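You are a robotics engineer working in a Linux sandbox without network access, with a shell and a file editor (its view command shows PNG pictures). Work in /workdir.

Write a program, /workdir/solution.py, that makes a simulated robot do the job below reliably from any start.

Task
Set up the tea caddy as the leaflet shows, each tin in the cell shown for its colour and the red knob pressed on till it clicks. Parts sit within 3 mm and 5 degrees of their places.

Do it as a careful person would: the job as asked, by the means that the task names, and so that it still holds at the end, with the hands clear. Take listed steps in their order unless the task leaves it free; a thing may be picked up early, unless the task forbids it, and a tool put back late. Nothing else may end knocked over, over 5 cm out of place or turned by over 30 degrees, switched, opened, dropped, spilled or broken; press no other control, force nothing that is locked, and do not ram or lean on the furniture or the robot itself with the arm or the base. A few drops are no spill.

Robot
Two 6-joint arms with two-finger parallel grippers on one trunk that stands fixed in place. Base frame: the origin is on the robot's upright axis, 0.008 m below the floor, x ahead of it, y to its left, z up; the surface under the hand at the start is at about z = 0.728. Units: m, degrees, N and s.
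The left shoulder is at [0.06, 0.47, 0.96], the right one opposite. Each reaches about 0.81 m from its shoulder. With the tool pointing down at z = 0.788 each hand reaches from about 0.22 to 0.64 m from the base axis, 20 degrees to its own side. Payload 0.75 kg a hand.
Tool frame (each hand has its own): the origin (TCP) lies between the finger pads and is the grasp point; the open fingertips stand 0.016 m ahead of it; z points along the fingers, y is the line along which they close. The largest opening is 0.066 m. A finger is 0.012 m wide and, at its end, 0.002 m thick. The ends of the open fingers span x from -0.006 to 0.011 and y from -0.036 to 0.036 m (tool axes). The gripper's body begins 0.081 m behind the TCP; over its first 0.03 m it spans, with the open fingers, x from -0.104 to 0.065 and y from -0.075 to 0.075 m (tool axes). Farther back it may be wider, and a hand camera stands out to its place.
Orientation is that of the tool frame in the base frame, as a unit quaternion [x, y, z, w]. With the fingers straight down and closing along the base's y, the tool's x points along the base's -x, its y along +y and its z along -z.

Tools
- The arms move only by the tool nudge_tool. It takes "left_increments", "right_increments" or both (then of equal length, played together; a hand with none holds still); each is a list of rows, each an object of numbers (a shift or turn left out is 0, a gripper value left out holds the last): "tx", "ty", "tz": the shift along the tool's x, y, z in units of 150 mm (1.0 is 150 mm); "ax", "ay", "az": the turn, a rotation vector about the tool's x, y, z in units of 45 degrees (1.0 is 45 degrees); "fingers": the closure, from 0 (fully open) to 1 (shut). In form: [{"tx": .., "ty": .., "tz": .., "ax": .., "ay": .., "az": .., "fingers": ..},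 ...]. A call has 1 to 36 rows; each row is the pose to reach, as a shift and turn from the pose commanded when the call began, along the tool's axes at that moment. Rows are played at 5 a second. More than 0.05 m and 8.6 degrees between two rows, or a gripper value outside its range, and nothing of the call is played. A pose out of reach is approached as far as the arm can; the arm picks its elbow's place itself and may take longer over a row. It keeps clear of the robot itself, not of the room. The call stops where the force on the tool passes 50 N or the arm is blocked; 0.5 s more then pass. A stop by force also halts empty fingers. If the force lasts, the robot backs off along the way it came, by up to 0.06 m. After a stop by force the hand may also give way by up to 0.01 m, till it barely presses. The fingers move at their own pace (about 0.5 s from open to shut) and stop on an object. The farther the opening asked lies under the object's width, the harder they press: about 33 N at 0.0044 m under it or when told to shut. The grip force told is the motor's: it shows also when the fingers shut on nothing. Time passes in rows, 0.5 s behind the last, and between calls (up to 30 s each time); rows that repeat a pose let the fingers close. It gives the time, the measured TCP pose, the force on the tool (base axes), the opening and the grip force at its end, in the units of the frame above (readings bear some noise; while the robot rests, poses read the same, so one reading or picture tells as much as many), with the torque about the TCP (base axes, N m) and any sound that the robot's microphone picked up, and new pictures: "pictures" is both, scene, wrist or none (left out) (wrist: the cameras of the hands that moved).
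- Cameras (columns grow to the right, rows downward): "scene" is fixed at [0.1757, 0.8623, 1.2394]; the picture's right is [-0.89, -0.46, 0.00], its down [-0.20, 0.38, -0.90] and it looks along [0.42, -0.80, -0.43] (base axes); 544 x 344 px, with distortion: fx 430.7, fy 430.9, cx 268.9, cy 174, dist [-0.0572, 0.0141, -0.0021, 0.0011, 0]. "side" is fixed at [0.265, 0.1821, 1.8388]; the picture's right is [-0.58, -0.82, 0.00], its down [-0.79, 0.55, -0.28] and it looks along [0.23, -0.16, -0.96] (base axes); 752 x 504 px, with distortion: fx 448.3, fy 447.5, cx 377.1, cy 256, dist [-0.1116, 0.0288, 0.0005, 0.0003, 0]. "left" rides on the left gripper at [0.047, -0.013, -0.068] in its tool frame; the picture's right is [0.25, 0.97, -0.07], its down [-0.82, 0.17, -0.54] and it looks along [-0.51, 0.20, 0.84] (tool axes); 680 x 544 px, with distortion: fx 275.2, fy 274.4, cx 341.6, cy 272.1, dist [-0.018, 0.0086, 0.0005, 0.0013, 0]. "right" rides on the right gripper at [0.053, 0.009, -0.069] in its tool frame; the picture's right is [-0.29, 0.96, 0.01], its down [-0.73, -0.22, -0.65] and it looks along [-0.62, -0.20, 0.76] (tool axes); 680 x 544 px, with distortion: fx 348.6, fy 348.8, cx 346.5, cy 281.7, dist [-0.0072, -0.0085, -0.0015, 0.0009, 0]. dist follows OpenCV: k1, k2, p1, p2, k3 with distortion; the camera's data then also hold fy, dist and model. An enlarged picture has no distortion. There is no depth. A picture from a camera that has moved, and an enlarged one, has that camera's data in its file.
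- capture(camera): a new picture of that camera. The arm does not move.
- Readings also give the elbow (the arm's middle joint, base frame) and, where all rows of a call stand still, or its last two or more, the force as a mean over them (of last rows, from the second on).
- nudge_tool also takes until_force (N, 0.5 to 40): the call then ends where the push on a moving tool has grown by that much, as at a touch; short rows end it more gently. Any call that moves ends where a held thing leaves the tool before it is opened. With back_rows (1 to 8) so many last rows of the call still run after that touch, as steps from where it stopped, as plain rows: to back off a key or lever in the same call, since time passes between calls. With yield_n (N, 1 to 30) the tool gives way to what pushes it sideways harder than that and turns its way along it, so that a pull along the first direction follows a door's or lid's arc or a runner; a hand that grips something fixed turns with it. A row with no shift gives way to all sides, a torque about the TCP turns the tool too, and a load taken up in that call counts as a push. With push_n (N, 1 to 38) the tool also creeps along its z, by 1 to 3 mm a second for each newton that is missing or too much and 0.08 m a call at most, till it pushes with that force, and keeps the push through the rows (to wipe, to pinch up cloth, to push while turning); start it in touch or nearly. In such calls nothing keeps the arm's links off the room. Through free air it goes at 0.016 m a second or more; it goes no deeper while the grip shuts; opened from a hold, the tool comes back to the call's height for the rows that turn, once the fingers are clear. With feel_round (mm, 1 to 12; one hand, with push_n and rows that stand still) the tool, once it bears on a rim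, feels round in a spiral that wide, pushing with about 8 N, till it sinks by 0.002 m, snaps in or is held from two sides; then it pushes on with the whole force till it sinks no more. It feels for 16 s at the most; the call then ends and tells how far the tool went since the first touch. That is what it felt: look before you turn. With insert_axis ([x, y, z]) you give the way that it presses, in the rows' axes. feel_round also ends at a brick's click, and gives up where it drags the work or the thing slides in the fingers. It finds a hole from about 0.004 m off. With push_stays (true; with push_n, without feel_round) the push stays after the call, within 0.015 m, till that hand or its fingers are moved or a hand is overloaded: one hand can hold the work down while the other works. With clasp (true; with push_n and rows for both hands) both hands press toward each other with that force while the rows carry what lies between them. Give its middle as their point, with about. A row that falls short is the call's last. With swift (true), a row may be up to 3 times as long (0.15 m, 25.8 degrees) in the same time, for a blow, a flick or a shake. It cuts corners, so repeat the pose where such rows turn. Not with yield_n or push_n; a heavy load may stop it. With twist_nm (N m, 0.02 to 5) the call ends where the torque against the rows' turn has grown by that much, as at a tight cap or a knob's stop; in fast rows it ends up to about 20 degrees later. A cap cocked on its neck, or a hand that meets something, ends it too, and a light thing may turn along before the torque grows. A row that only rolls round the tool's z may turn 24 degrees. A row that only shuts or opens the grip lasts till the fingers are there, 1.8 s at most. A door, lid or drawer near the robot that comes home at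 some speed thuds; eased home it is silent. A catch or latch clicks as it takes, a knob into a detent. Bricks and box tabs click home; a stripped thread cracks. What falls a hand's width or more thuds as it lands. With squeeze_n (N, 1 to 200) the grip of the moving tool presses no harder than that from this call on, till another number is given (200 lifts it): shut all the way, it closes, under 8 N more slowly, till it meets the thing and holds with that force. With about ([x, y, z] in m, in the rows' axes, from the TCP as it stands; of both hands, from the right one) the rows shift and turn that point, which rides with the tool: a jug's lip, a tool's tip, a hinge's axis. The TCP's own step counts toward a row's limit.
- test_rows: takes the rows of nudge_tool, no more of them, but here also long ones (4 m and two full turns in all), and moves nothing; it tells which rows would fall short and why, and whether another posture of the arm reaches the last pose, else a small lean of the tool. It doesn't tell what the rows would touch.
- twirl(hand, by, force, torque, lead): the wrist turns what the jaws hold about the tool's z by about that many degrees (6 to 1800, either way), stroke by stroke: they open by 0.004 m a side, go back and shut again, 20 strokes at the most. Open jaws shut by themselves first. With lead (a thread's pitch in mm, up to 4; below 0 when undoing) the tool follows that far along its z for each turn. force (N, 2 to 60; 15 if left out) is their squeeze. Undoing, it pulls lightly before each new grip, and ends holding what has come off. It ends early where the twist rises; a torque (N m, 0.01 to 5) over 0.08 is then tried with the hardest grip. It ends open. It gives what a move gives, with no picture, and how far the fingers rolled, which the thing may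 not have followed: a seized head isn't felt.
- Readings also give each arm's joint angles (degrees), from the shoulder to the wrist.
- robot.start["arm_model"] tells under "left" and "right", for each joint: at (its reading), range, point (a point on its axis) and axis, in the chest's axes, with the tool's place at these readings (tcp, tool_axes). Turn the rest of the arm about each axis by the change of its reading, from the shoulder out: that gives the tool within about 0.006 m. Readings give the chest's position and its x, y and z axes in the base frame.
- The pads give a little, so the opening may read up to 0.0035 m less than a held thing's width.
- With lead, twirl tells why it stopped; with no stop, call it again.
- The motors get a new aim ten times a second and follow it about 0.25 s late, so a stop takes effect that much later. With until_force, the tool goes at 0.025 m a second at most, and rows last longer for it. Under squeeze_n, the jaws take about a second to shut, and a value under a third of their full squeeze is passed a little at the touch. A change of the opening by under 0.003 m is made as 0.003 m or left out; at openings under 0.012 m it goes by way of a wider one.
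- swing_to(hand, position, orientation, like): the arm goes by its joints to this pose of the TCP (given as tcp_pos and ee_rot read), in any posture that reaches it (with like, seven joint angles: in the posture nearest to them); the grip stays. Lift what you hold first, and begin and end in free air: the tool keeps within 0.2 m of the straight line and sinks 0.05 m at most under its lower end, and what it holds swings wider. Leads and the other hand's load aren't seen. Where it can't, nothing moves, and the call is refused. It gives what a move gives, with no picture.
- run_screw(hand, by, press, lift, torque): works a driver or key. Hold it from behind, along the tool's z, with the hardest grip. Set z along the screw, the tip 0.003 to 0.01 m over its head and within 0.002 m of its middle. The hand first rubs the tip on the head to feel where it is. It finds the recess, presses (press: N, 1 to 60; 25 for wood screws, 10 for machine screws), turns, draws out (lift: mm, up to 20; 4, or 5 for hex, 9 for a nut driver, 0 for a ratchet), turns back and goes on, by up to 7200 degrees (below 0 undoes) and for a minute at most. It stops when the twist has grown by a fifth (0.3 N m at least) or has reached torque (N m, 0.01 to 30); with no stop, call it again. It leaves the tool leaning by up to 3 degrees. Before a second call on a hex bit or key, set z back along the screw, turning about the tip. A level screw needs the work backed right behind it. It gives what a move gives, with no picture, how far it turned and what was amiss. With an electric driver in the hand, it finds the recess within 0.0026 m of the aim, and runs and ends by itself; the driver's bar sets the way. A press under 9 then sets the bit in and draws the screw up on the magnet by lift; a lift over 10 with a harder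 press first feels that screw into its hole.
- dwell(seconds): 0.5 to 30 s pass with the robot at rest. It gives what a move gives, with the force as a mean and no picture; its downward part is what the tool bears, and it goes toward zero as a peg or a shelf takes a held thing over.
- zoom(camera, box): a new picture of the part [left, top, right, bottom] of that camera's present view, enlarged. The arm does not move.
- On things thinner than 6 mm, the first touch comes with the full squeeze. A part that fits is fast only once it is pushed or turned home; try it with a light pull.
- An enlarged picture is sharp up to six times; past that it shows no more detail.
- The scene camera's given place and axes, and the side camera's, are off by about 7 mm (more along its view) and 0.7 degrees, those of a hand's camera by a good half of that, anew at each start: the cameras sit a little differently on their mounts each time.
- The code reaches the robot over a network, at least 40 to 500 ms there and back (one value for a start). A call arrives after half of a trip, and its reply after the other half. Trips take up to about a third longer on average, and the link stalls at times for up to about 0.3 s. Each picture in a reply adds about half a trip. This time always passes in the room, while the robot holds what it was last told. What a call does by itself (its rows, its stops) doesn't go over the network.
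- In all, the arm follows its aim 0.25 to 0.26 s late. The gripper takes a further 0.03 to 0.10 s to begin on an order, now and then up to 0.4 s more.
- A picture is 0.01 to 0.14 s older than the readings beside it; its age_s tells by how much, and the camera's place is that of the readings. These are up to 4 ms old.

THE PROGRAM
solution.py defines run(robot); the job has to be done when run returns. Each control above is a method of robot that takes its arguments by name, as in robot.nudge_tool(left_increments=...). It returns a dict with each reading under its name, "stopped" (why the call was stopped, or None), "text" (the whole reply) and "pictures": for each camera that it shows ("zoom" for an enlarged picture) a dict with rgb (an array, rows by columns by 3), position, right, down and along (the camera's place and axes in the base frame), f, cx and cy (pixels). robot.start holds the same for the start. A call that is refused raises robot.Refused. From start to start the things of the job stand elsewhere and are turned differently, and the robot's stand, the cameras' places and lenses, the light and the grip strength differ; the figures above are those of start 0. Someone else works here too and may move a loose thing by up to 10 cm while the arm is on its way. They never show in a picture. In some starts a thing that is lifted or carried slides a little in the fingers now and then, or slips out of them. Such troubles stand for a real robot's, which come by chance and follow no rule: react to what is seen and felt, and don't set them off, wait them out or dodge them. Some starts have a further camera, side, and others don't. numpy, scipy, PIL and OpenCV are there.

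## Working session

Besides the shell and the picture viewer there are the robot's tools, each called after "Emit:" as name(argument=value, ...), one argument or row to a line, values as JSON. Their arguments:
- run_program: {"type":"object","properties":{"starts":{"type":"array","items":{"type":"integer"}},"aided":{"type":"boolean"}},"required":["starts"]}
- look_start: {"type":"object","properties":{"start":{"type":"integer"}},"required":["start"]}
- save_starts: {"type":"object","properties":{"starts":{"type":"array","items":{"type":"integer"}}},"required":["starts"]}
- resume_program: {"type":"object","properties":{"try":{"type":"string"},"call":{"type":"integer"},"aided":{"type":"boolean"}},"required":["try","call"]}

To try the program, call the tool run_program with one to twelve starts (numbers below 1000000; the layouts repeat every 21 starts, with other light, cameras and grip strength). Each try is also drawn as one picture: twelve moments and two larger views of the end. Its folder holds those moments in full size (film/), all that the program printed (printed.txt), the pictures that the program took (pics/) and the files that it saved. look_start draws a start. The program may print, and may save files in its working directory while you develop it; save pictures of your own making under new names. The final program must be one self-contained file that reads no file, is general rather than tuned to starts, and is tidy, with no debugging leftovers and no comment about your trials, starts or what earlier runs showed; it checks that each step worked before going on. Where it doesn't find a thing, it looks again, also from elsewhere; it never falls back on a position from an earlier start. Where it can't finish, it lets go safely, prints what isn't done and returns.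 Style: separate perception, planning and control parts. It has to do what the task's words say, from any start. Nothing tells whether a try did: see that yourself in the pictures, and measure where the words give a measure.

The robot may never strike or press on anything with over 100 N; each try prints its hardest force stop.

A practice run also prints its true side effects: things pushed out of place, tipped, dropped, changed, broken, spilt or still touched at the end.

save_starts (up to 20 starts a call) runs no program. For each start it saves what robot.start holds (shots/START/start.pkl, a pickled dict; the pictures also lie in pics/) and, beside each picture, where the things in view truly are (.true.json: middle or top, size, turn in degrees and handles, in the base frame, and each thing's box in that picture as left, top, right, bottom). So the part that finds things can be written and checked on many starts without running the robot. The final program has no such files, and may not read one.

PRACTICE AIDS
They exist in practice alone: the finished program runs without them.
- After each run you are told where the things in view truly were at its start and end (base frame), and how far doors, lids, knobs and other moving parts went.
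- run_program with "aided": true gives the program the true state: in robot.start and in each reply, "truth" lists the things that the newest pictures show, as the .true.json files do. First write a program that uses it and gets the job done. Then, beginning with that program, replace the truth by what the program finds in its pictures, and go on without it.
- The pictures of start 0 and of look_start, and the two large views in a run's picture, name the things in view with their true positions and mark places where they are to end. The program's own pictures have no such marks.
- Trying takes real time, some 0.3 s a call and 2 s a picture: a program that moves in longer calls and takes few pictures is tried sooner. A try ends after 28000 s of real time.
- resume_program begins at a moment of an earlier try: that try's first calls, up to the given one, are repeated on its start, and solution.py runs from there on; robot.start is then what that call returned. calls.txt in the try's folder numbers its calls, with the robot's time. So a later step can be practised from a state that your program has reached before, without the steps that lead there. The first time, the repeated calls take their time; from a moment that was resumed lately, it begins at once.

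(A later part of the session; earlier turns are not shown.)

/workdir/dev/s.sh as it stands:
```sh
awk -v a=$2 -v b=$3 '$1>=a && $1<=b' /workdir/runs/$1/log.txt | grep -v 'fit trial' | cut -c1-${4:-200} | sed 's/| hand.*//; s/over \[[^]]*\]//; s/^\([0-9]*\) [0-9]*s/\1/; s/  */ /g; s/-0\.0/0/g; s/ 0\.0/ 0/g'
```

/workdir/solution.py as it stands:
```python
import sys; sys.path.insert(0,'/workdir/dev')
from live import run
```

Emit:
run_program(
  starts=[252,257,261,264,266,267,269,271,253,254,256,258],
  aided=true,
)

```text
start 252: the program ran to its end; ended at 1465 s after 880 calls; force stops 0; side effects: none; picture: runs/041_start252/film.png
truly, at the start (base frame, m): tea caddy middle [0.593, -0.031, 0.812], turned -86.0 degrees; short divider middle [0.392, 0.352, 0.76], turned -93.0 degrees; short divider middle [0.435, 0.35, 0.76], turned -93.0 degrees; short divider middle [0.477, 0.348, 0.76], turned -93.0 degrees; long divider middle [0.52, 0.346, 0.76], turned -93.0 degrees; tea menu card middle [0.562, 0.344, 0.798], turned -93.0 degrees; assam tea tin middle [0.436, -0.408, 0.774], turned -80.0 degrees; green tea tin middle [0.694, -0.243, 0.774], turned -101.0 degrees; chamomile tea tin middle [0.569, -0.23, 0.774], turned -109.0 degrees; mint tea tin middle [0.544, -0.38, 0.774], turned -92.0 degrees; rooibos tea tin middle [0.514, -0.31, 0.774], turned -72.0 degrees; berry tea tin middle [0.353, -0.251, 0.774], turned -64.0 degrees; jasmine tea tin middle [0.63, -0.431, 0.774], turned -91.0 degrees; chai tea tin middle [0.68, -0.339, 0.774], turned -92.0 degrees; caddy handle middle [0.407, 0.02, 0.754], turned 167.0 degrees; handle knob middle [0.484, -0.215, 0.739], turned -127.0 degrees
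truly, at the end (base frame, m): tea caddy middle [0.281, 0.042, 0.812], turned -90.0 degrees; short divider middle [0.275, -0.027, 0.76], turned 0.0 degrees; short divider middle [0.275, 0.042, 0.76], turned 0.0 degrees; short divider middle [0.275, 0.111, 0.76], turned 180.0 degrees; long divider middle [0.276, 0.041, 0.76], turned -90.0 degrees; tea menu card middle [0.356, 0.041, 0.821], turned -90.0 degrees; assam tea tin middle [0.242, 0.145, 0.782], turned -65.0 degrees; green tea tin middle [0.24, 0.076, 0.782], turned -116.0 degrees; chamomile tea tin middle [0.241, 0.007, 0.782], turned -95.0 degrees; mint tea tin middle [0.242, -0.062, 0.782], turned -152.0 degrees; rooibos tea tin middle [0.31, 0.145, 0.782], turned -13.0 degrees; berry tea tin middle [0.311, 0.076, 0.782], turned 116.0 degrees; jasmine tea tin middle [0.31, 0.007, 0.782], turned -63.0 degrees; chai tea tin middle [0.308, -0.062, 0.782], turned 133.0 degrees; caddy handle middle [0.275, 0.038, 0.871], turned -180.0 degrees; handle knob middle [0.275, 0.211, 0.871], turned 0.0 degrees
500  red tin unseen. track<size_up<reach_for<pick<fet| DONE 876 JUDGE n=16 worst black tin 1.9 tinbelief 0.8

start 257: the program ran to its end; ended at 1541 s after 944 calls; force stops 0; side effects: none; picture: runs/041_start257/film.png
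truly, at the start (base frame, m): tea caddy middle [0.595, 0.037, 0.805], turned -85.0 degrees; short divider middle [0.477, 0.41, 0.756], turned -97.0 degrees; short divider middle [0.516, 0.405, 0.756], turned -97.0 degrees; short divider middle [0.556, 0.395, 0.756], turned -96.0 degrees; long divider middle [0.596, 0.392, 0.756], turned -98.0 degrees; tea menu card middle [0.636, 0.39, 0.792], turned -97.0 degrees; assam tea tin middle [0.576, -0.336, 0.768], turned -106.0 degrees; green tea tin middle [0.69, -0.16, 0.768], turned -83.0 degrees; chamomile tea tin middle [0.703, -0.347, 0.768], turned -98.0 degrees; mint tea tin middle [0.605, -0.151, 0.768], turned -124.0 degrees; rooibos tea tin middle [0.52, -0.19, 0.768], turned -90.0 degrees; berry tea tin middle [0.47, -0.251, 0.768], turned -32.0 degrees; jasmine tea tin middle [0.385, -0.266, 0.768], turned -161.0 degrees; chai tea tin middle [0.542, -0.263, 0.768], turned -109.0 degrees; caddy handle middle [0.432, 0.097, 0.75], turned -2.0 degrees; handle knob middle [0.397, -0.116, 0.736], turned -109.0 degrees
truly, at the end (base frame, m): tea caddy middle [0.285, 0.025, 0.805], turned -90.0 degrees; short divider middle [0.28, -0.041, 0.756], turned -180.0 degrees; short divider middle [0.279, 0.025, 0.756], turned 0.0 degrees; short divider middle [0.279, 0.09, 0.756], turned 0.0 degrees; long divider middle [0.28, 0.024, 0.756], turned 90.0 degrees; tea menu card middle [0.356, 0.024, 0.814], turned -90.0 degrees; assam tea tin middle [0.246, 0.122, 0.777], turned -61.0 degrees; green tea tin middle [0.248, 0.056, 0.777], turned -38.0 degrees; chamomile tea tin middle [0.246, -0.008, 0.777], turned -60.0 degrees; mint tea tin middle [0.247, -0.072, 0.777], turned 147.0 degrees; rooibos tea tin middle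 [0.313, 0.122, 0.777], turned -53.0 degrees; berry tea tin middle [0.313, 0.057, 0.777], turned -32.0 degrees; jasmine tea tin middle [0.313, -0.008, 0.777], turned -161.0 degrees; chai tea tin middle [0.312, -0.073, 0.777], turned 132.0 degrees; caddy handle middle [0.279, 0.021, 0.86], turned -180.0 degrees; handle knob middle [0.279, 0.185, 0.86], turned 0.0 degrees
268  rack unseen. track<size_up<reach_for<pick<sli| 323 DROP play<follow<move_by<withdraw<fet| 650 DROP play<follow<travel<hover<fetch<l| 847  knob unseen. track<size_up<reach_for<pick<fet| DONE 940 JUDGE n=16 worst green tin 1.8 tinbelief 0.9

start 261: the program ran to its end; ended at 1325 s after 898 calls; force stops 0; side effects: none; picture: runs/041_start261/film.png
truly, at the start (base frame, m): tea caddy middle [0.579, -0.058, 0.797], turned -88.0 degrees; short divider middle [0.513, 0.28, 0.746], turned -74.0 degrees; short divider middle [0.553, 0.292, 0.746], turned -74.0 degrees; short divider middle [0.594, 0.303, 0.746], turned -74.0 degrees; long divider middle [0.634, 0.315, 0.746], turned -74.0 degrees; tea menu card middle [0.675, 0.327, 0.783], turned -74.0 degrees; assam tea tin middle [0.403, -0.461, 0.759], turned -131.0 degrees; green tea tin middle [0.664, -0.379, 0.759], turned -148.0 degrees; chamomile tea tin middle [0.36, -0.304, 0.759], turned -60.0 degrees; mint tea tin middle [0.569, -0.261, 0.759], turned -103.0 degrees; rooibos tea tin middle [0.444, -0.201, 0.759], turned -94.0 degrees; berry tea tin middle [0.487, -0.465, 0.759], turned -81.0 degrees; jasmine tea tin middle [0.72, -0.225, 0.759], turned -110.0 degrees; chai tea tin middle [0.52, -0.361, 0.759], turned -109.0 degrees; caddy handle middle [0.418, 0.016, 0.739], turned -168.0 degrees; handle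 knob middle [0.434, -0.285, 0.725], turned -94.0 degrees
truly, at the end (base frame, m): tea caddy middle [0.28, 0.004, 0.797], turned -91.0 degrees; short divider middle [0.273, -0.065, 0.746], turned 179.0 degrees; short divider middle [0.274, 0.004, 0.746], turned -1.0 degrees; short divider middle [0.275, 0.072, 0.746], turned 179.0 degrees; long divider middle [0.275, 0.003, 0.746], turned -91.0 degrees; tea menu card middle [0.354, 0.001, 0.806], turned -91.0 degrees; assam tea tin middle [0.243, 0.106, 0.767], turned 79.0 degrees; green tea tin middle [0.243, 0.038, 0.767], turned -14.0 degrees; chamomile tea tin middle [0.24, -0.028, 0.767], turned -45.0 degrees; mint tea tin middle [0.238, -0.098, 0.767], turned -174.0 degrees; rooibos tea tin middle [0.31, 0.105, 0.767], turned -64.0 degrees; berry tea tin middle [0.308, 0.037, 0.767], turned 11.0 degrees; jasmine tea tin middle [0.307, -0.031, 0.767], turned -110.0 degrees; chai tea tin middle [0.307, -0.099, 0.767], turned 145.0 degrees; caddy handle middle [0.273, 0.0, 0.855], turned -1.0 degrees; handle knob middle [0.277, 0.171, 0.855], turned 178.0 degrees
152  short divider has swivelled in the fingers. track_held<align<insert<slot_in| 389 DROP play<follow<travel<hover<fetch<l| DONE 894 JUDGE n=16 worst green tin 2.3 tinbelief 0.8

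start 264: the program ran to its end; ended at 1470 s after 969 calls; force stops 0; side effects: none; picture: runs/041_start264/film.png
truly, at the start (base frame, m): tea caddy middle [0.597, -0.041, 0.808], turned -93.0 degrees; short divider middle [0.448, 0.277, 0.756], turned -79.0 degrees; short divider middle [0.49, 0.285, 0.756], turned -79.0 degrees; short divider middle [0.532, 0.293, 0.756], turned -79.0 degrees; long divider middle [0.574, 0.3, 0.756], turned -79.0 degrees; tea menu card middle [0.616, 0.308, 0.794], turned -79.0 degrees; assam tea tin middle [0.501, -0.354, 0.77], turned -121.0 degrees; green tea tin middle [0.492, -0.47, 0.77], turned -83.0 degrees; chamomile tea tin middle [0.487, -0.268, 0.77], turned -84.0 degrees; mint tea tin middle [0.698, -0.383, 0.77], turned -106.0 degrees; rooibos tea tin middle [0.299, -0.291, 0.77], turned -77.0 degrees; berry tea tin middle [0.627, -0.272, 0.77], turned -113.0 degrees; jasmine tea tin middle [0.408, -0.341, 0.77], turned -135.0 degrees; chai tea tin middle [0.738, -0.315, 0.77], turned -96.0 degrees; caddy handle middle [0.418, 0.001, 0.75], turned 171.0 degrees; handle knob middle [0.428, -0.228, 0.736], turned -87.0 degrees
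truly, at the end (base frame, m): tea caddy middle [0.284, 0.018, 0.808], turned -91.0 degrees; short divider middle [0.277, -0.051, 0.756], turned 179.0 degrees; short divider middle [0.277, 0.018, 0.756], turned -1.0 degrees; short divider middle [0.279, 0.088, 0.756], turned -1.0 degrees; long divider middle [0.278, 0.019, 0.756], turned -91.0 degrees; tea menu card middle [0.359, 0.018, 0.818], turned -91.0 degrees; assam tea tin middle [0.246, 0.123, 0.778], turned -61.0 degrees; green tea tin middle [0.245, 0.055, 0.778], turned -38.0 degrees; chamomile tea tin middle [0.245, -0.016, 0.778], turned -69.0 degrees; mint tea tin middle [0.242, -0.085, 0.778], turned 163.0 degrees; rooibos tea tin middle [0.315, 0.121, 0.778], turned 118.0 degrees; berry tea tin middle [0.313, 0.053, 0.778], turned -98.0 degrees; jasmine tea tin middle [0.313, -0.016, 0.778], turned -106.0 degrees; chai tea tin middle [0.311, -0.087, 0.778], turned 39.0 degrees; caddy handle middle [0.277, 0.015, 0.868], turned 179.0 degrees; handle knob middle [0.281, 0.189, 0.868], turned -1.0 degrees
89  short divider has swivelled in the fingers. track_held<align<insert<slot_in| DONE 965 JUDGE n=16 worst yellow tin 2.5 tinbelief 0.8

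start 266: the program ran to its end; ended at 1448 s after 1031 calls; force stops 0; side effects: none; picture: runs/041_start266/film.png
truly, at the start (base frame, m): tea caddy middle [0.588, -0.034, 0.805], turned -101.0 degrees; short divider middle [0.4, 0.203, 0.759], turned -64.0 degrees; short divider middle [0.432, 0.226, 0.759], turned -64.0 degrees; short divider middle [0.466, 0.243, 0.759], turned -64.0 degrees; long divider middle [0.501, 0.26, 0.759], turned -64.0 degrees; tea menu card middle [0.535, 0.276, 0.793], turned -64.0 degrees; assam tea tin middle [0.385, -0.289, 0.771], turned -103.0 degrees; green tea tin middle [0.627, -0.341, 0.771], turned -106.0 degrees; chamomile tea tin middle [0.354, -0.346, 0.771], turned -105.0 degrees; mint tea tin middle [0.621, -0.273, 0.771], turned -126.0 degrees; rooibos tea tin middle [0.648, -0.453, 0.771], turned -114.0 degrees; berry tea tin middle [0.499, -0.358, 0.771], turned -79.0 degrees; jasmine tea tin middle [0.53, -0.294, 0.771], turned -102.0 degrees; chai tea tin middle [0.56, -0.453, 0.771], turned -107.0 degrees; caddy handle middle [0.412, -0.065, 0.753], turned 172.0 degrees; handle knob middle [0.528, -0.212, 0.74], turned -84.0 degrees
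truly, at the end (base frame, m): tea caddy middle [0.28, 0.023, 0.805], turned -90.0 degrees; short divider middle [0.275, -0.04, 0.759], turned -180.0 degrees; short divider middle [0.275, 0.023, 0.759], turned 0.0 degrees; short divider middle [0.274, 0.085, 0.759], turned 0.0 degrees; long divider middle [0.275, 0.022, 0.759], turned 90.0 degrees; tea menu card middle [0.347, 0.023, 0.814], turned -90.0 degrees; assam tea tin middle [0.244, 0.116, 0.778], turned -72.0 degrees; green tea tin middle [0.244, 0.054, 0.778], turned -106.0 degrees; chamomile tea tin middle [0.245, -0.008, 0.778], turned -92.0 degrees; mint tea tin middle [0.245, -0.071, 0.778], turned 174.0 degrees; rooibos tea tin middle [0.307, 0.116, 0.778], turned -68.0 degrees; berry tea tin middle [0.305, 0.054, 0.778], turned -93.0 degrees; jasmine tea tin middle [0.305, -0.009, 0.778], turned 88.0 degrees; chai tea tin middle [0.305, -0.072, 0.778], turned -47.0 degrees; caddy handle middle [0.274, 0.019, 0.859], turned -180.0 degrees; handle knob middle [0.274, 0.175, 0.859], turned 0.0 degrees
180  short divider has swivelled in the fingers. track_held<align<insert<slot_in| DONE 1027 JUDGE n=16 worst black tin 1.9 tinbelief 1.2

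start 267: the program ran to its end; ended at 1289 s after 801 calls; force stops 0; side effects: none; picture: runs/041_start267/film.png
truly, at the start (base frame, m): tea caddy middle [0.566, -0.054, 0.797], turned -88.0 degrees; short divider middle [0.377, 0.236, 0.746], turned -71.0 degrees; short divider middle [0.416, 0.25, 0.746], turned -71.0 degrees; short divider middle [0.456, 0.264, 0.746], turned -71.0 degrees; long divider middle [0.496, 0.277, 0.746], turned -71.0 degrees; tea menu card middle [0.536, 0.291, 0.783], turned -71.0 degrees; assam tea tin middle [0.27, -0.369, 0.759], turned -112.0 degrees; green tea tin middle [0.352, -0.31, 0.759], turned -117.0 degrees; chamomile tea tin middle [0.48, -0.374, 0.759], turned -105.0 degrees; mint tea tin middle [0.709, -0.309, 0.759], turned -138.0 degrees; rooibos tea tin middle [0.519, -0.26, 0.759], turned -72.0 degrees; berry tea tin middle [0.675, -0.421, 0.759], turned -79.0 degrees; jasmine tea tin middle [0.597, -0.311, 0.759], turned -127.0 degrees; chai tea tin middle [0.581, -0.512, 0.759], turned -102.0 degrees; caddy handle middle [0.425, -0.041, 0.739], turned 170.0 degrees; handle knob middle [0.357, -0.233, 0.725], turned -119.0 degrees
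truly, at the end (base frame, m): tea caddy middle [0.284, 0.006, 0.797], turned -90.0 degrees; short divider middle [0.278, -0.063, 0.746], turned -180.0 degrees; short divider middle [0.278, 0.006, 0.746], turned 0.0 degrees; short divider middle [0.277, 0.075, 0.746], turned 0.0 degrees; long divider middle [0.278, 0.005, 0.746], turned -90.0 degrees; tea menu card middle [0.357, 0.006, 0.807], turned -90.0 degrees; assam tea tin middle [0.242, 0.109, 0.768], turned 67.0 degrees; green tea tin middle [0.245, 0.04, 0.768], turned -102.0 degrees; chamomile tea tin middle [0.245, -0.028, 0.768], turned -76.0 degrees; mint tea tin middle [0.243, -0.097, 0.768], turned -139.0 degrees; rooibos tea tin middle [0.313, 0.108, 0.768], turned -177.0 degrees; berry tea tin middle [0.312, 0.04, 0.768], turned -49.0 degrees; jasmine tea tin middle [0.312, -0.028, 0.768], turned -112.0 degrees; chai tea tin middle [0.312, -0.096, 0.768], turned 168.0 degrees; caddy handle middle [0.277, 0.002, 0.856], turned -179.0 degrees; handle knob middle [0.276, 0.174, 0.856], turned -179.0 degrees
DONE 797 JUDGE n=16 worst orange tin 1.8 tinbelief 1.1

start 269: the program ran to its end; ended at 1202 s after 763 calls; force stops 0; side effects: none; picture: runs/041_start269/film.png
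truly, at the start (base frame, m): tea caddy middle [0.582, -0.119, 0.805], turned -118.0 degrees; short divider middle [0.436, 0.274, 0.757], turned -94.0 degrees; short divider middle [0.476, 0.27, 0.757], turned -94.0 degrees; short divider middle [0.515, 0.267, 0.757], turned -94.0 degrees; long divider middle [0.554, 0.264, 0.757], turned -94.0 degrees; tea menu card middle [0.594, 0.261, 0.792], turned -94.0 degrees; assam tea tin middle [0.595, -0.309, 0.77], turned -99.0 degrees; green tea tin middle [0.712, -0.264, 0.77], turned -77.0 degrees; chamomile tea tin middle [0.615, -0.503, 0.77], turned -54.0 degrees; mint tea tin middle [0.337, -0.354, 0.77], turned -122.0 degrees; rooibos tea tin middle [0.374, -0.521, 0.77], turned -76.0 degrees; berry tea tin middle [0.481, -0.386, 0.77], turned -64.0 degrees; jasmine tea tin middle [0.671, -0.424, 0.77], turned -81.0 degrees; chai tea tin middle [0.565, -0.394, 0.77], turned -105.0 degrees; caddy handle middle [0.422, 0.0, 0.745], turned 153.0 degrees; handle knob middle [0.306, -0.219, 0.738], turned -117.0 degrees
truly, at the end (base frame, m): tea caddy middle [0.293, 0.042, 0.805], turned -90.0 degrees; short divider middle [0.287, -0.022, 0.757], turned 0.0 degrees; short divider middle [0.287, 0.042, 0.757], turned 0.0 degrees; short divider middle [0.287, 0.106, 0.757], turned 0.0 degrees; long divider middle [0.287, 0.041, 0.757], turned -90.0 degrees; tea menu card middle [0.362, 0.041, 0.814], turned -90.0 degrees; assam tea tin middle [0.256, 0.137, 0.778], turned -54.0 degrees; green tea tin middle [0.255, 0.072, 0.778], turned -17.0 degrees; chamomile tea tin middle [0.256, 0.01, 0.778], turned -10.0 degrees; mint tea tin middle [0.256, -0.054, 0.778], turned 163.0 degrees; rooibos tea tin middle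 [0.32, 0.139, 0.778], turned 164.0 degrees; berry tea tin middle [0.32, 0.074, 0.778], turned 132.0 degrees; jasmine tea tin middle [0.32, 0.011, 0.778], turned -51.0 degrees; chai tea tin middle [0.319, -0.053, 0.778], turned 150.0 degrees; caddy handle middle [0.286, 0.038, 0.86], turned -180.0 degrees; handle knob middle [0.286, 0.198, 0.86], turned -180.0 degrees
DONE 759 JUDGE n=16 worst orange tin 2.0 tinbelief 1.5

start 271: the program ran to its end; ended at 1322 s after 745 calls; force stops 0; side effects: none; picture: runs/041_start271/film.png
truly, at the start (base frame, m): tea caddy middle [0.572, -0.029, 0.796], turned -95.0 degrees; short divider middle [0.417, 0.301, 0.75], turned -114.0 degrees; short divider middle [0.455, 0.298, 0.75], turned -114.0 degrees; short divider middle [0.49, 0.282, 0.75], turned -114.0 degrees; long divider middle [0.524, 0.267, 0.75], turned -114.0 degrees; tea menu card middle [0.558, 0.252, 0.783], turned -114.0 degrees; assam tea tin middle [0.744, -0.302, 0.762], turned -92.0 degrees; green tea tin middle [0.571, -0.458, 0.762], turned -139.0 degrees; chamomile tea tin middle [0.643, -0.437, 0.762], turned -32.0 degrees; mint tea tin middle [0.398, -0.338, 0.762], turned -95.0 degrees; rooibos tea tin middle [0.687, -0.161, 0.762], turned -73.0 degrees; berry tea tin middle [0.62, -0.247, 0.762], turned -38.0 degrees; jasmine tea tin middle [0.296, -0.3, 0.762], turned -113.0 degrees; chai tea tin middle [0.532, -0.336, 0.762], turned -114.0 degrees; caddy handle middle [0.415, -0.02, 0.744], turned -172.0 degrees; handle knob middle [0.466, -0.291, 0.732], turned -81.0 degrees
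truly, at the end (base frame, m): tea caddy middle [0.278, 0.021, 0.796], turned -89.0 degrees; short divider middle [0.273, -0.04, 0.75], turned -179.0 degrees; short divider middle [0.272, 0.021, 0.75], turned -179.0 degrees; short divider middle [0.271, 0.082, 0.75], turned 1.0 degrees; long divider middle [0.272, 0.021, 0.75], turned -89.0 degrees; tea menu card middle [0.343, 0.021, 0.804], turned -89.0 degrees; assam tea tin middle [0.241, 0.111, 0.769], turned -17.0 degrees; green tea tin middle [0.242, 0.051, 0.769], turned -94.0 degrees; chamomile tea tin middle [0.242, -0.011, 0.769], turned 13.0 degrees; mint tea tin middle [0.243, -0.07, 0.769], turned -155.0 degrees; rooibos tea tin middle [0.302, 0.113, 0.769], turned -58.0 degrees; berry tea tin middle [0.301, 0.051, 0.769], turned -24.0 degrees; jasmine tea tin middle [0.304, -0.009, 0.769], turned 67.0 degrees; chai tea tin middle [0.304, -0.069, 0.769], turned 141.0 degrees; caddy handle middle [0.272, 0.017, 0.848], turned -179.0 degrees; handle knob middle [0.269, 0.17, 0.848], turned 1.0 degrees
335  white tin unseen. track<size_up<reach_for<pick<fet| DONE 741 JUDGE n=16 worst purple tin 1.2 tinbelief 0.9

start 253: the program ran to its end; ended at 358 s after 191 calls; force stops 0; side effects: the hand isn't clear of tea short1; picture: runs/041_start253/film.png
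truly, at the start (base frame, m): tea caddy middle [0.593, 0.037, 0.805], turned -91.0 degrees; short divider middle [0.523, 0.42, 0.754], turned -117.0 degrees; short divider middle [0.561, 0.4, 0.754], turned -117.0 degrees; short divider middle [0.599, 0.381, 0.754], turned -117.0 degrees; long divider middle [0.637, 0.362, 0.754], turned -117.0 degrees; tea menu card middle [0.674, 0.342, 0.791], turned -117.0 degrees; assam tea tin middle [0.357, -0.154, 0.767], turned -141.0 degrees; green tea tin middle [0.743, -0.331, 0.767], turned -86.0 degrees; chamomile tea tin middle [0.618, -0.352, 0.767], turned -73.0 degrees; mint tea tin middle [0.415, -0.393, 0.767], turned -149.0 degrees; rooibos tea tin middle [0.672, -0.25, 0.767], turned -117.0 degrees; berry tea tin middle [0.578, -0.204, 0.767], turned -79.0 degrees; jasmine tea tin middle [0.587, -0.277, 0.767], turned -167.0 degrees; chai tea tin middle [0.717, -0.165, 0.767], turned -96.0 degrees; caddy handle middle [0.435, 0.049, 0.747], turned 11.0 degrees; handle knob middle [0.492, -0.157, 0.733], turned -127.0 degrees
truly, at the end (base frame, m): tea caddy middle [0.289, 0.018, 0.805], turned -90.0 degrees; short divider middle [0.525, 0.421, 0.754], turned -117.0 degrees; short divider middle [0.563, 0.401, 0.754], turned -117.0 degrees; short divider middle [0.601, 0.382, 0.754], turned -117.0 degrees; long divider middle [0.639, 0.363, 0.754], turned -117.0 degrees; tea menu card middle [0.361, 0.018, 0.815], turned -90.0 degrees; assam tea tin middle [0.396, -0.223, 0.767], turned -156.0 degrees; green tea tin middle [0.743, -0.331, 0.767], turned -86.0 degrees; chamomile tea tin middle [0.618, -0.352, 0.767], turned -73.0 degrees; mint tea tin middle [0.415, -0.393, 0.767], turned -149.0 degrees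; rooibos tea tin middle [0.672, -0.25, 0.767], turned -117.0 degrees; berry tea tin middle [0.578, -0.204, 0.767], turned -79.0 degrees; jasmine tea tin middle [0.587, -0.277, 0.767], turned -167.0 degrees; chai tea tin middle [0.717, -0.165, 0.767], turned -96.0 degrees; caddy handle middle [0.435, 0.049, 0.747], turned 11.0 degrees; handle knob middle [0.492, -0.157, 0.733], turned -127.0 degrees
126 TEST. move_by<withdraw<fetch<slot_in| DONE 187 JUDGE n=2 worst card 2.2

start 254: the program ran to its end; ended at 251 s after 142 calls; force stops 0; side effects: none; picture: runs/041_start254/film.png
truly, at the start (base frame, m): tea caddy middle [0.6, 0.033, 0.803], turned -107.0 degrees; short divider middle [0.471, 0.421, 0.753], turned -105.0 degrees; short divider middle [0.511, 0.411, 0.753], turned -105.0 degrees; short divider middle [0.55, 0.4, 0.753], turned -105.0 degrees; long divider middle [0.589, 0.389, 0.753], turned -105.0 degrees; tea menu card middle [0.628, 0.378, 0.789], turned -105.0 degrees; assam tea tin middle [0.53, -0.171, 0.766], turned -107.0 degrees; green tea tin middle [0.571, -0.383, 0.766], turned -109.0 degrees; chamomile tea tin middle [0.439, -0.347, 0.766], turned -49.0 degrees; mint tea tin middle [0.726, -0.233, 0.766], turned -131.0 degrees; rooibos tea tin middle [0.747, -0.349, 0.766], turned -117.0 degrees; berry tea tin middle [0.631, -0.163, 0.766], turned -63.0 degrees; jasmine tea tin middle [0.437, -0.26, 0.766], turned -119.0 degrees; chai tea tin middle [0.557, -0.261, 0.766], turned -82.0 degrees; caddy handle middle [0.446, 0.045, 0.747], turned 176.0 degrees; handle knob middle [0.414, -0.19, 0.733], turned -103.0 degrees
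truly, at the end (base frame, m): tea caddy middle [0.299, 0.02, 0.803], turned -91.0 degrees; short divider middle [0.467, 0.422, 0.753], turned -105.0 degrees; short divider middle [0.507, 0.411, 0.753], turned -105.0 degrees; short divider middle [0.546, 0.401, 0.753], turned -105.0 degrees; long divider middle [0.585, 0.39, 0.753], turned -105.0 degrees; tea menu card middle [0.371, 0.018, 0.812], turned -91.0 degrees; assam tea tin middle [0.53, -0.171, 0.766], turned -107.0 degrees; green tea tin middle [0.571, -0.383, 0.766], turned -109.0 degrees; chamomile tea tin middle [0.439, -0.347, 0.766], turned -49.0 degrees; mint tea tin middle [0.726, -0.233, 0.766], turned -131.0 degrees; rooibos tea tin middle [0.747, -0.349, 0.766], turned -117.0 degrees; berry tea tin middle [0.631, -0.163, 0.766], turned -63.0 degrees; jasmine tea tin middle [0.437, -0.26, 0.766], turned -119.0 degrees; chai tea tin middle [0.557, -0.261, 0.766], turned -82.0 degrees; caddy handle middle [0.446, 0.045, 0.747], turned 176.0 degrees; handle knob middle [0.414, -0.19, 0.733], turned -103.0 degrees
89 TEST. travel<hover<fetch<slot_in| DONE 138 JUDGE n=2 worst card 0.8

start 256: the program ran to its end; ended at 344 s after 190 calls; force stops 0; side effects: none; picture: runs/041_start256/film.png
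truly, at the start (base frame, m): tea caddy middle [0.621, 0.12, 0.812], turned -84.0 degrees; short divider middle [0.428, 0.393, 0.761], turned -72.0 degrees; short divider middle [0.467, 0.406, 0.761], turned -72.0 degrees; short divider middle [0.507, 0.419, 0.761], turned -72.0 degrees; long divider middle [0.547, 0.432, 0.761], turned -72.0 degrees; tea menu card middle [0.587, 0.445, 0.799], turned -72.0 degrees; assam tea tin middle [0.576, -0.214, 0.774], turned -131.0 degrees; green tea tin middle [0.718, -0.124, 0.774], turned -73.0 degrees; chamomile tea tin middle [0.652, -0.342, 0.774], turned -43.0 degrees; mint tea tin middle [0.612, -0.104, 0.774], turned -100.0 degrees; rooibos tea tin middle [0.672, -0.252, 0.774], turned -87.0 degrees; berry tea tin middle [0.494, -0.327, 0.774], turned -74.0 degrees; jasmine tea tin middle [0.423, -0.168, 0.774], turned -101.0 degrees; chai tea tin middle [0.751, -0.238, 0.774], turned -110.0 degrees; caddy handle middle [0.478, 0.102, 0.755], turned -1.0 degrees; handle knob middle [0.366, 0.022, 0.741], turned -112.0 degrees
truly, at the end (base frame, m): tea caddy middle [0.299, 0.02, 0.812], turned -90.0 degrees; short divider middle [0.424, 0.393, 0.761], turned -73.0 degrees; short divider middle [0.464, 0.406, 0.761], turned -73.0 degrees; short divider middle [0.504, 0.419, 0.761], turned -73.0 degrees; long divider middle [0.544, 0.431, 0.761], turned -73.0 degrees; tea menu card middle [0.372, 0.019, 0.822], turned -90.0 degrees; assam tea tin middle [0.576, -0.214, 0.774], turned -131.0 degrees; green tea tin middle [0.718, -0.124, 0.774], turned -73.0 degrees; chamomile tea tin middle [0.652, -0.342, 0.774], turned -43.0 degrees; mint tea tin middle [0.612, -0.104, 0.774], turned -100.0 degrees; rooibos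 tea tin middle [0.672, -0.252, 0.774], turned -87.0 degrees; berry tea tin middle [0.494, -0.327, 0.774], turned -74.0 degrees; jasmine tea tin middle [0.439, -0.202, 0.774], turned -116.0 degrees; chai tea tin middle [0.751, -0.238, 0.774], turned -110.0 degrees; caddy handle middle [0.478, 0.102, 0.755], turned -1.0 degrees; handle knob middle [0.366, 0.253, 0.741], turned -82.0 degrees
134 TEST. move_by<withdraw<fetch<slot_in| DONE 186 JUDGE n=2 worst card 0.6

start 258: the program ran to its end; ended at 368 s after 196 calls; force stops 0; side effects: none; picture: runs/041_start258/film.png
truly, at the start (base frame, m): tea caddy middle [0.565, -0.02, 0.805], turned -99.0 degrees; short divider middle [0.404, 0.379, 0.759], turned -117.0 degrees; short divider middle [0.439, 0.362, 0.759], turned -117.0 degrees; short divider middle [0.473, 0.344, 0.759], turned -117.0 degrees; long divider middle [0.508, 0.327, 0.759], turned -117.0 degrees; tea menu card middle [0.542, 0.31, 0.793], turned -117.0 degrees; assam tea tin middle [0.347, -0.175, 0.771], turned -133.0 degrees; green tea tin middle [0.63, -0.3, 0.771], turned -49.0 degrees; chamomile tea tin middle [0.712, -0.195, 0.771], turned -31.0 degrees; mint tea tin middle [0.525, -0.331, 0.771], turned -112.0 degrees; rooibos tea tin middle [0.649, -0.236, 0.771], turned -80.0 degrees; berry tea tin middle [0.613, -0.376, 0.771], turned -86.0 degrees; jasmine tea tin middle [0.454, -0.314, 0.771], turned -98.0 degrees; chai tea tin middle [0.724, -0.335, 0.771], turned -79.0 degrees; caddy handle middle [0.432, 0.038, 0.753], turned -7.0 degrees; handle knob middle [0.398, -0.194, 0.74], turned -94.0 degrees
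truly, at the end (base frame, m): tea caddy middle [0.29, 0.019, 0.805], turned -89.0 degrees; short divider middle [0.404, 0.385, 0.759], turned -120.0 degrees; short divider middle [0.437, 0.366, 0.759], turned -121.0 degrees; short divider middle [0.471, 0.346, 0.759], turned -121.0 degrees; long divider middle [0.504, 0.326, 0.759], turned -121.0 degrees; tea menu card middle [0.51, 0.219, 0.732], turned -123.0 degrees; assam tea tin middle [0.442, -0.438, 0.771], turned -177.0 degrees; green tea tin middle [0.63, -0.3, 0.771], turned -49.0 degrees; chamomile tea tin middle [0.712, -0.195, 0.771], turned -31.0 degrees; mint tea tin middle [0.525, -0.331, 0.771], turned -112.0 degrees; rooibos tea tin middle [0.649, -0.236, 0.771], turned -80.0 degrees; berry tea tin middle [0.613, -0.376, 0.771], turned -86.0 degrees; jasmine tea tin middle [0.454, -0.314, 0.771], turned -98.0 degrees; chai tea tin middle [0.724, -0.335, 0.771], turned -79.0 degrees; caddy handle middle [0.43, 0.037, 0.753], turned 174.0 degrees; handle knob middle [0.398, -0.194, 0.74], turned -94.0 degrees
113 TEST. travel<hover<fetch<slot_in| 120 no grip for the card. plan_lift<pass_on<plan_plate<slo| 127 no grip for the card. plan_lift<pass_on<plan_plate<slo| 136 no grip for the card. plan_lift<pass_on<plan_plate<slo| 145 no grip for the card. plan_lift<pass_on<plan_plate<slo| 154 no grip for the card. plan_lift<pass_on<plan_plate<slo| 163 no grip for the card. plan_lift<pass_on<plan_plate<slo| 172 no grip for the card. plan_lift<pass_on<plan_plate<slo| 181 no grip for the card. plan_lift<pass_on<plan_plate<slo| 190 no grip for the card. plan_lift<pass_on<plan_plate<slo| GAVE UP JUDGE n=1 worst caddy 0.0
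```

```bash
cd /workdir && cp bak/solution_036.py solution.py && echo '{}' > dev/plan.json; bash dev/s.sh 041_start264 72 92 150; ls runs/041_start264 | head -40 | tr '\n' ' '
```

```text
73 . move_by l 8 [245.5 173.4 915.5] w 34.7 F [0.0 0.7 -1.8]
74 . move_by r 8 [262.6 -131.9 918.4] w 34.7 F [0.5 0 -1.4]
76 fit carry | caddy 182 0.89 [-0.3 -0.5 0.3 0 0 0] 
76 SLOT_IN short divider
77 . travel l 26 [443.4 260.2 819.3] w 13.5 F [0.1 -0.5 0.8]
78 fit size_up | short divider 58 0.81 [0.5 0 0.3 0.2 0 0.2] 
78 settle 0 [-0.5 -1.1 -0.9] [0 0.2 0.2]
79 . settle l 8 [444.4 260.4 781.1] w 13.5 F [0.7 -0.2 1.1]
79 settle 1 [0.4 -0.8 1.2] [-0.1 0.3 0.2]
80 fit reach_for | short divider 56 0.66 [0 -0.1 0 0 0 0] 
80 fit reach_for | short divider 56 0.66 [-0.1 -0.2 0 0 -0.1 0] 
81 . settle l 2 [443.1 261.3 779.8] w 13.5 F [1.0 -0.4 0.8]
81 settle 1 [-0.9 0.2 -0.2] [0.0 0.3 0.2]
81 TAKE left short divider
82 . grip l 2 [442.9 262.2 779.3] w 4.3 F [0.0 1.0 0.9]
83 . move_by l 7 [442.4 263.1 816.2] w 4.3 F [-0.1 -0.1 -2.2]
84 . travel r 12 [341.8 -330.7 1049.3] w 34.7 F [0.1 0.1 -1.5]
85 . travel l 22 [254.1 -50.4 853.1] w 4.0 F [0.3 -0.9 1.3]
85 WATCH right
86 . travel r 10 [376.2 -185.6 917.9] w 66.0 F [-4.0 -1.6 0.6]
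89 fit track_held | caddy 238 0.93 [0.8 0.6 -0.1 0 0 0.1] | short divider 46 0.20 [-0.6 -0.9 -4.3 -0.7 -0.2 -1.3] 
89 fit track_held | caddy 233 0.93 [0.9 0.6 -0.4 0 0 0.1] | short divider 61 0.29 [9.6 -6.0 -5.3 -10.6 -0.6 1.6] 
89 fit track_held | caddy 239 0.94 [0.8 0.6 -0.1 0 0 0.1] | short divider 181 0.86 [0.3 0 -0.5 0.1 -0.5 0.1] 
89 PRINT 89 Trouble: the short divider has swivelled in the fingers. track_held<align<insert<slot_in
89 RECOVER short divider
89 SLOT_IN short divider
90 . travel l 9 [243.7 -49.6 863.1] w 4.0 F [1.4 -0.4 2.4]
90 WATCH right
91 . travel r 2 [377.3 -185.5 919.4] w 66.0 F [-3.1 -1.7 1.7]
calls.txt ck_1028.5_663.pkl ck_1176.0_775.pkl ck_1318.7_882.pkl ck_1445.8_956.pkl ck_1460.8_963.pkl ck_214.5_124.pkl ck_262.4_161.pkl ck_309.3_196.pkl ck_386.8_250.pkl ck_454.7_295.pkl ck_456.0_296.pkl ck_516.4_330.pkl ck_582.5_365.pkl ck_692.6_446.pkl ck_747.7_482.pkl ck_80.8_35.pkl ck_804.5_515.pkl ck_854.2_542.pkl ck_964.4_627.pkl dump_0089.pkl film film.png fit_0037.jpg fit_0040.jpg fit_0047.jpg fit_0050.jpg fit_0076.jpg fit_0078.jpg fit_0080.jpg fit_0089.jpg fit_0094.jpg fit_0098.jpg fit_0117.jpg fit_0123.jpg fit_0127.jpg fit_0130.jpg fit_0137.jpg fit_0141.jpg fit_0154.jpg 
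```

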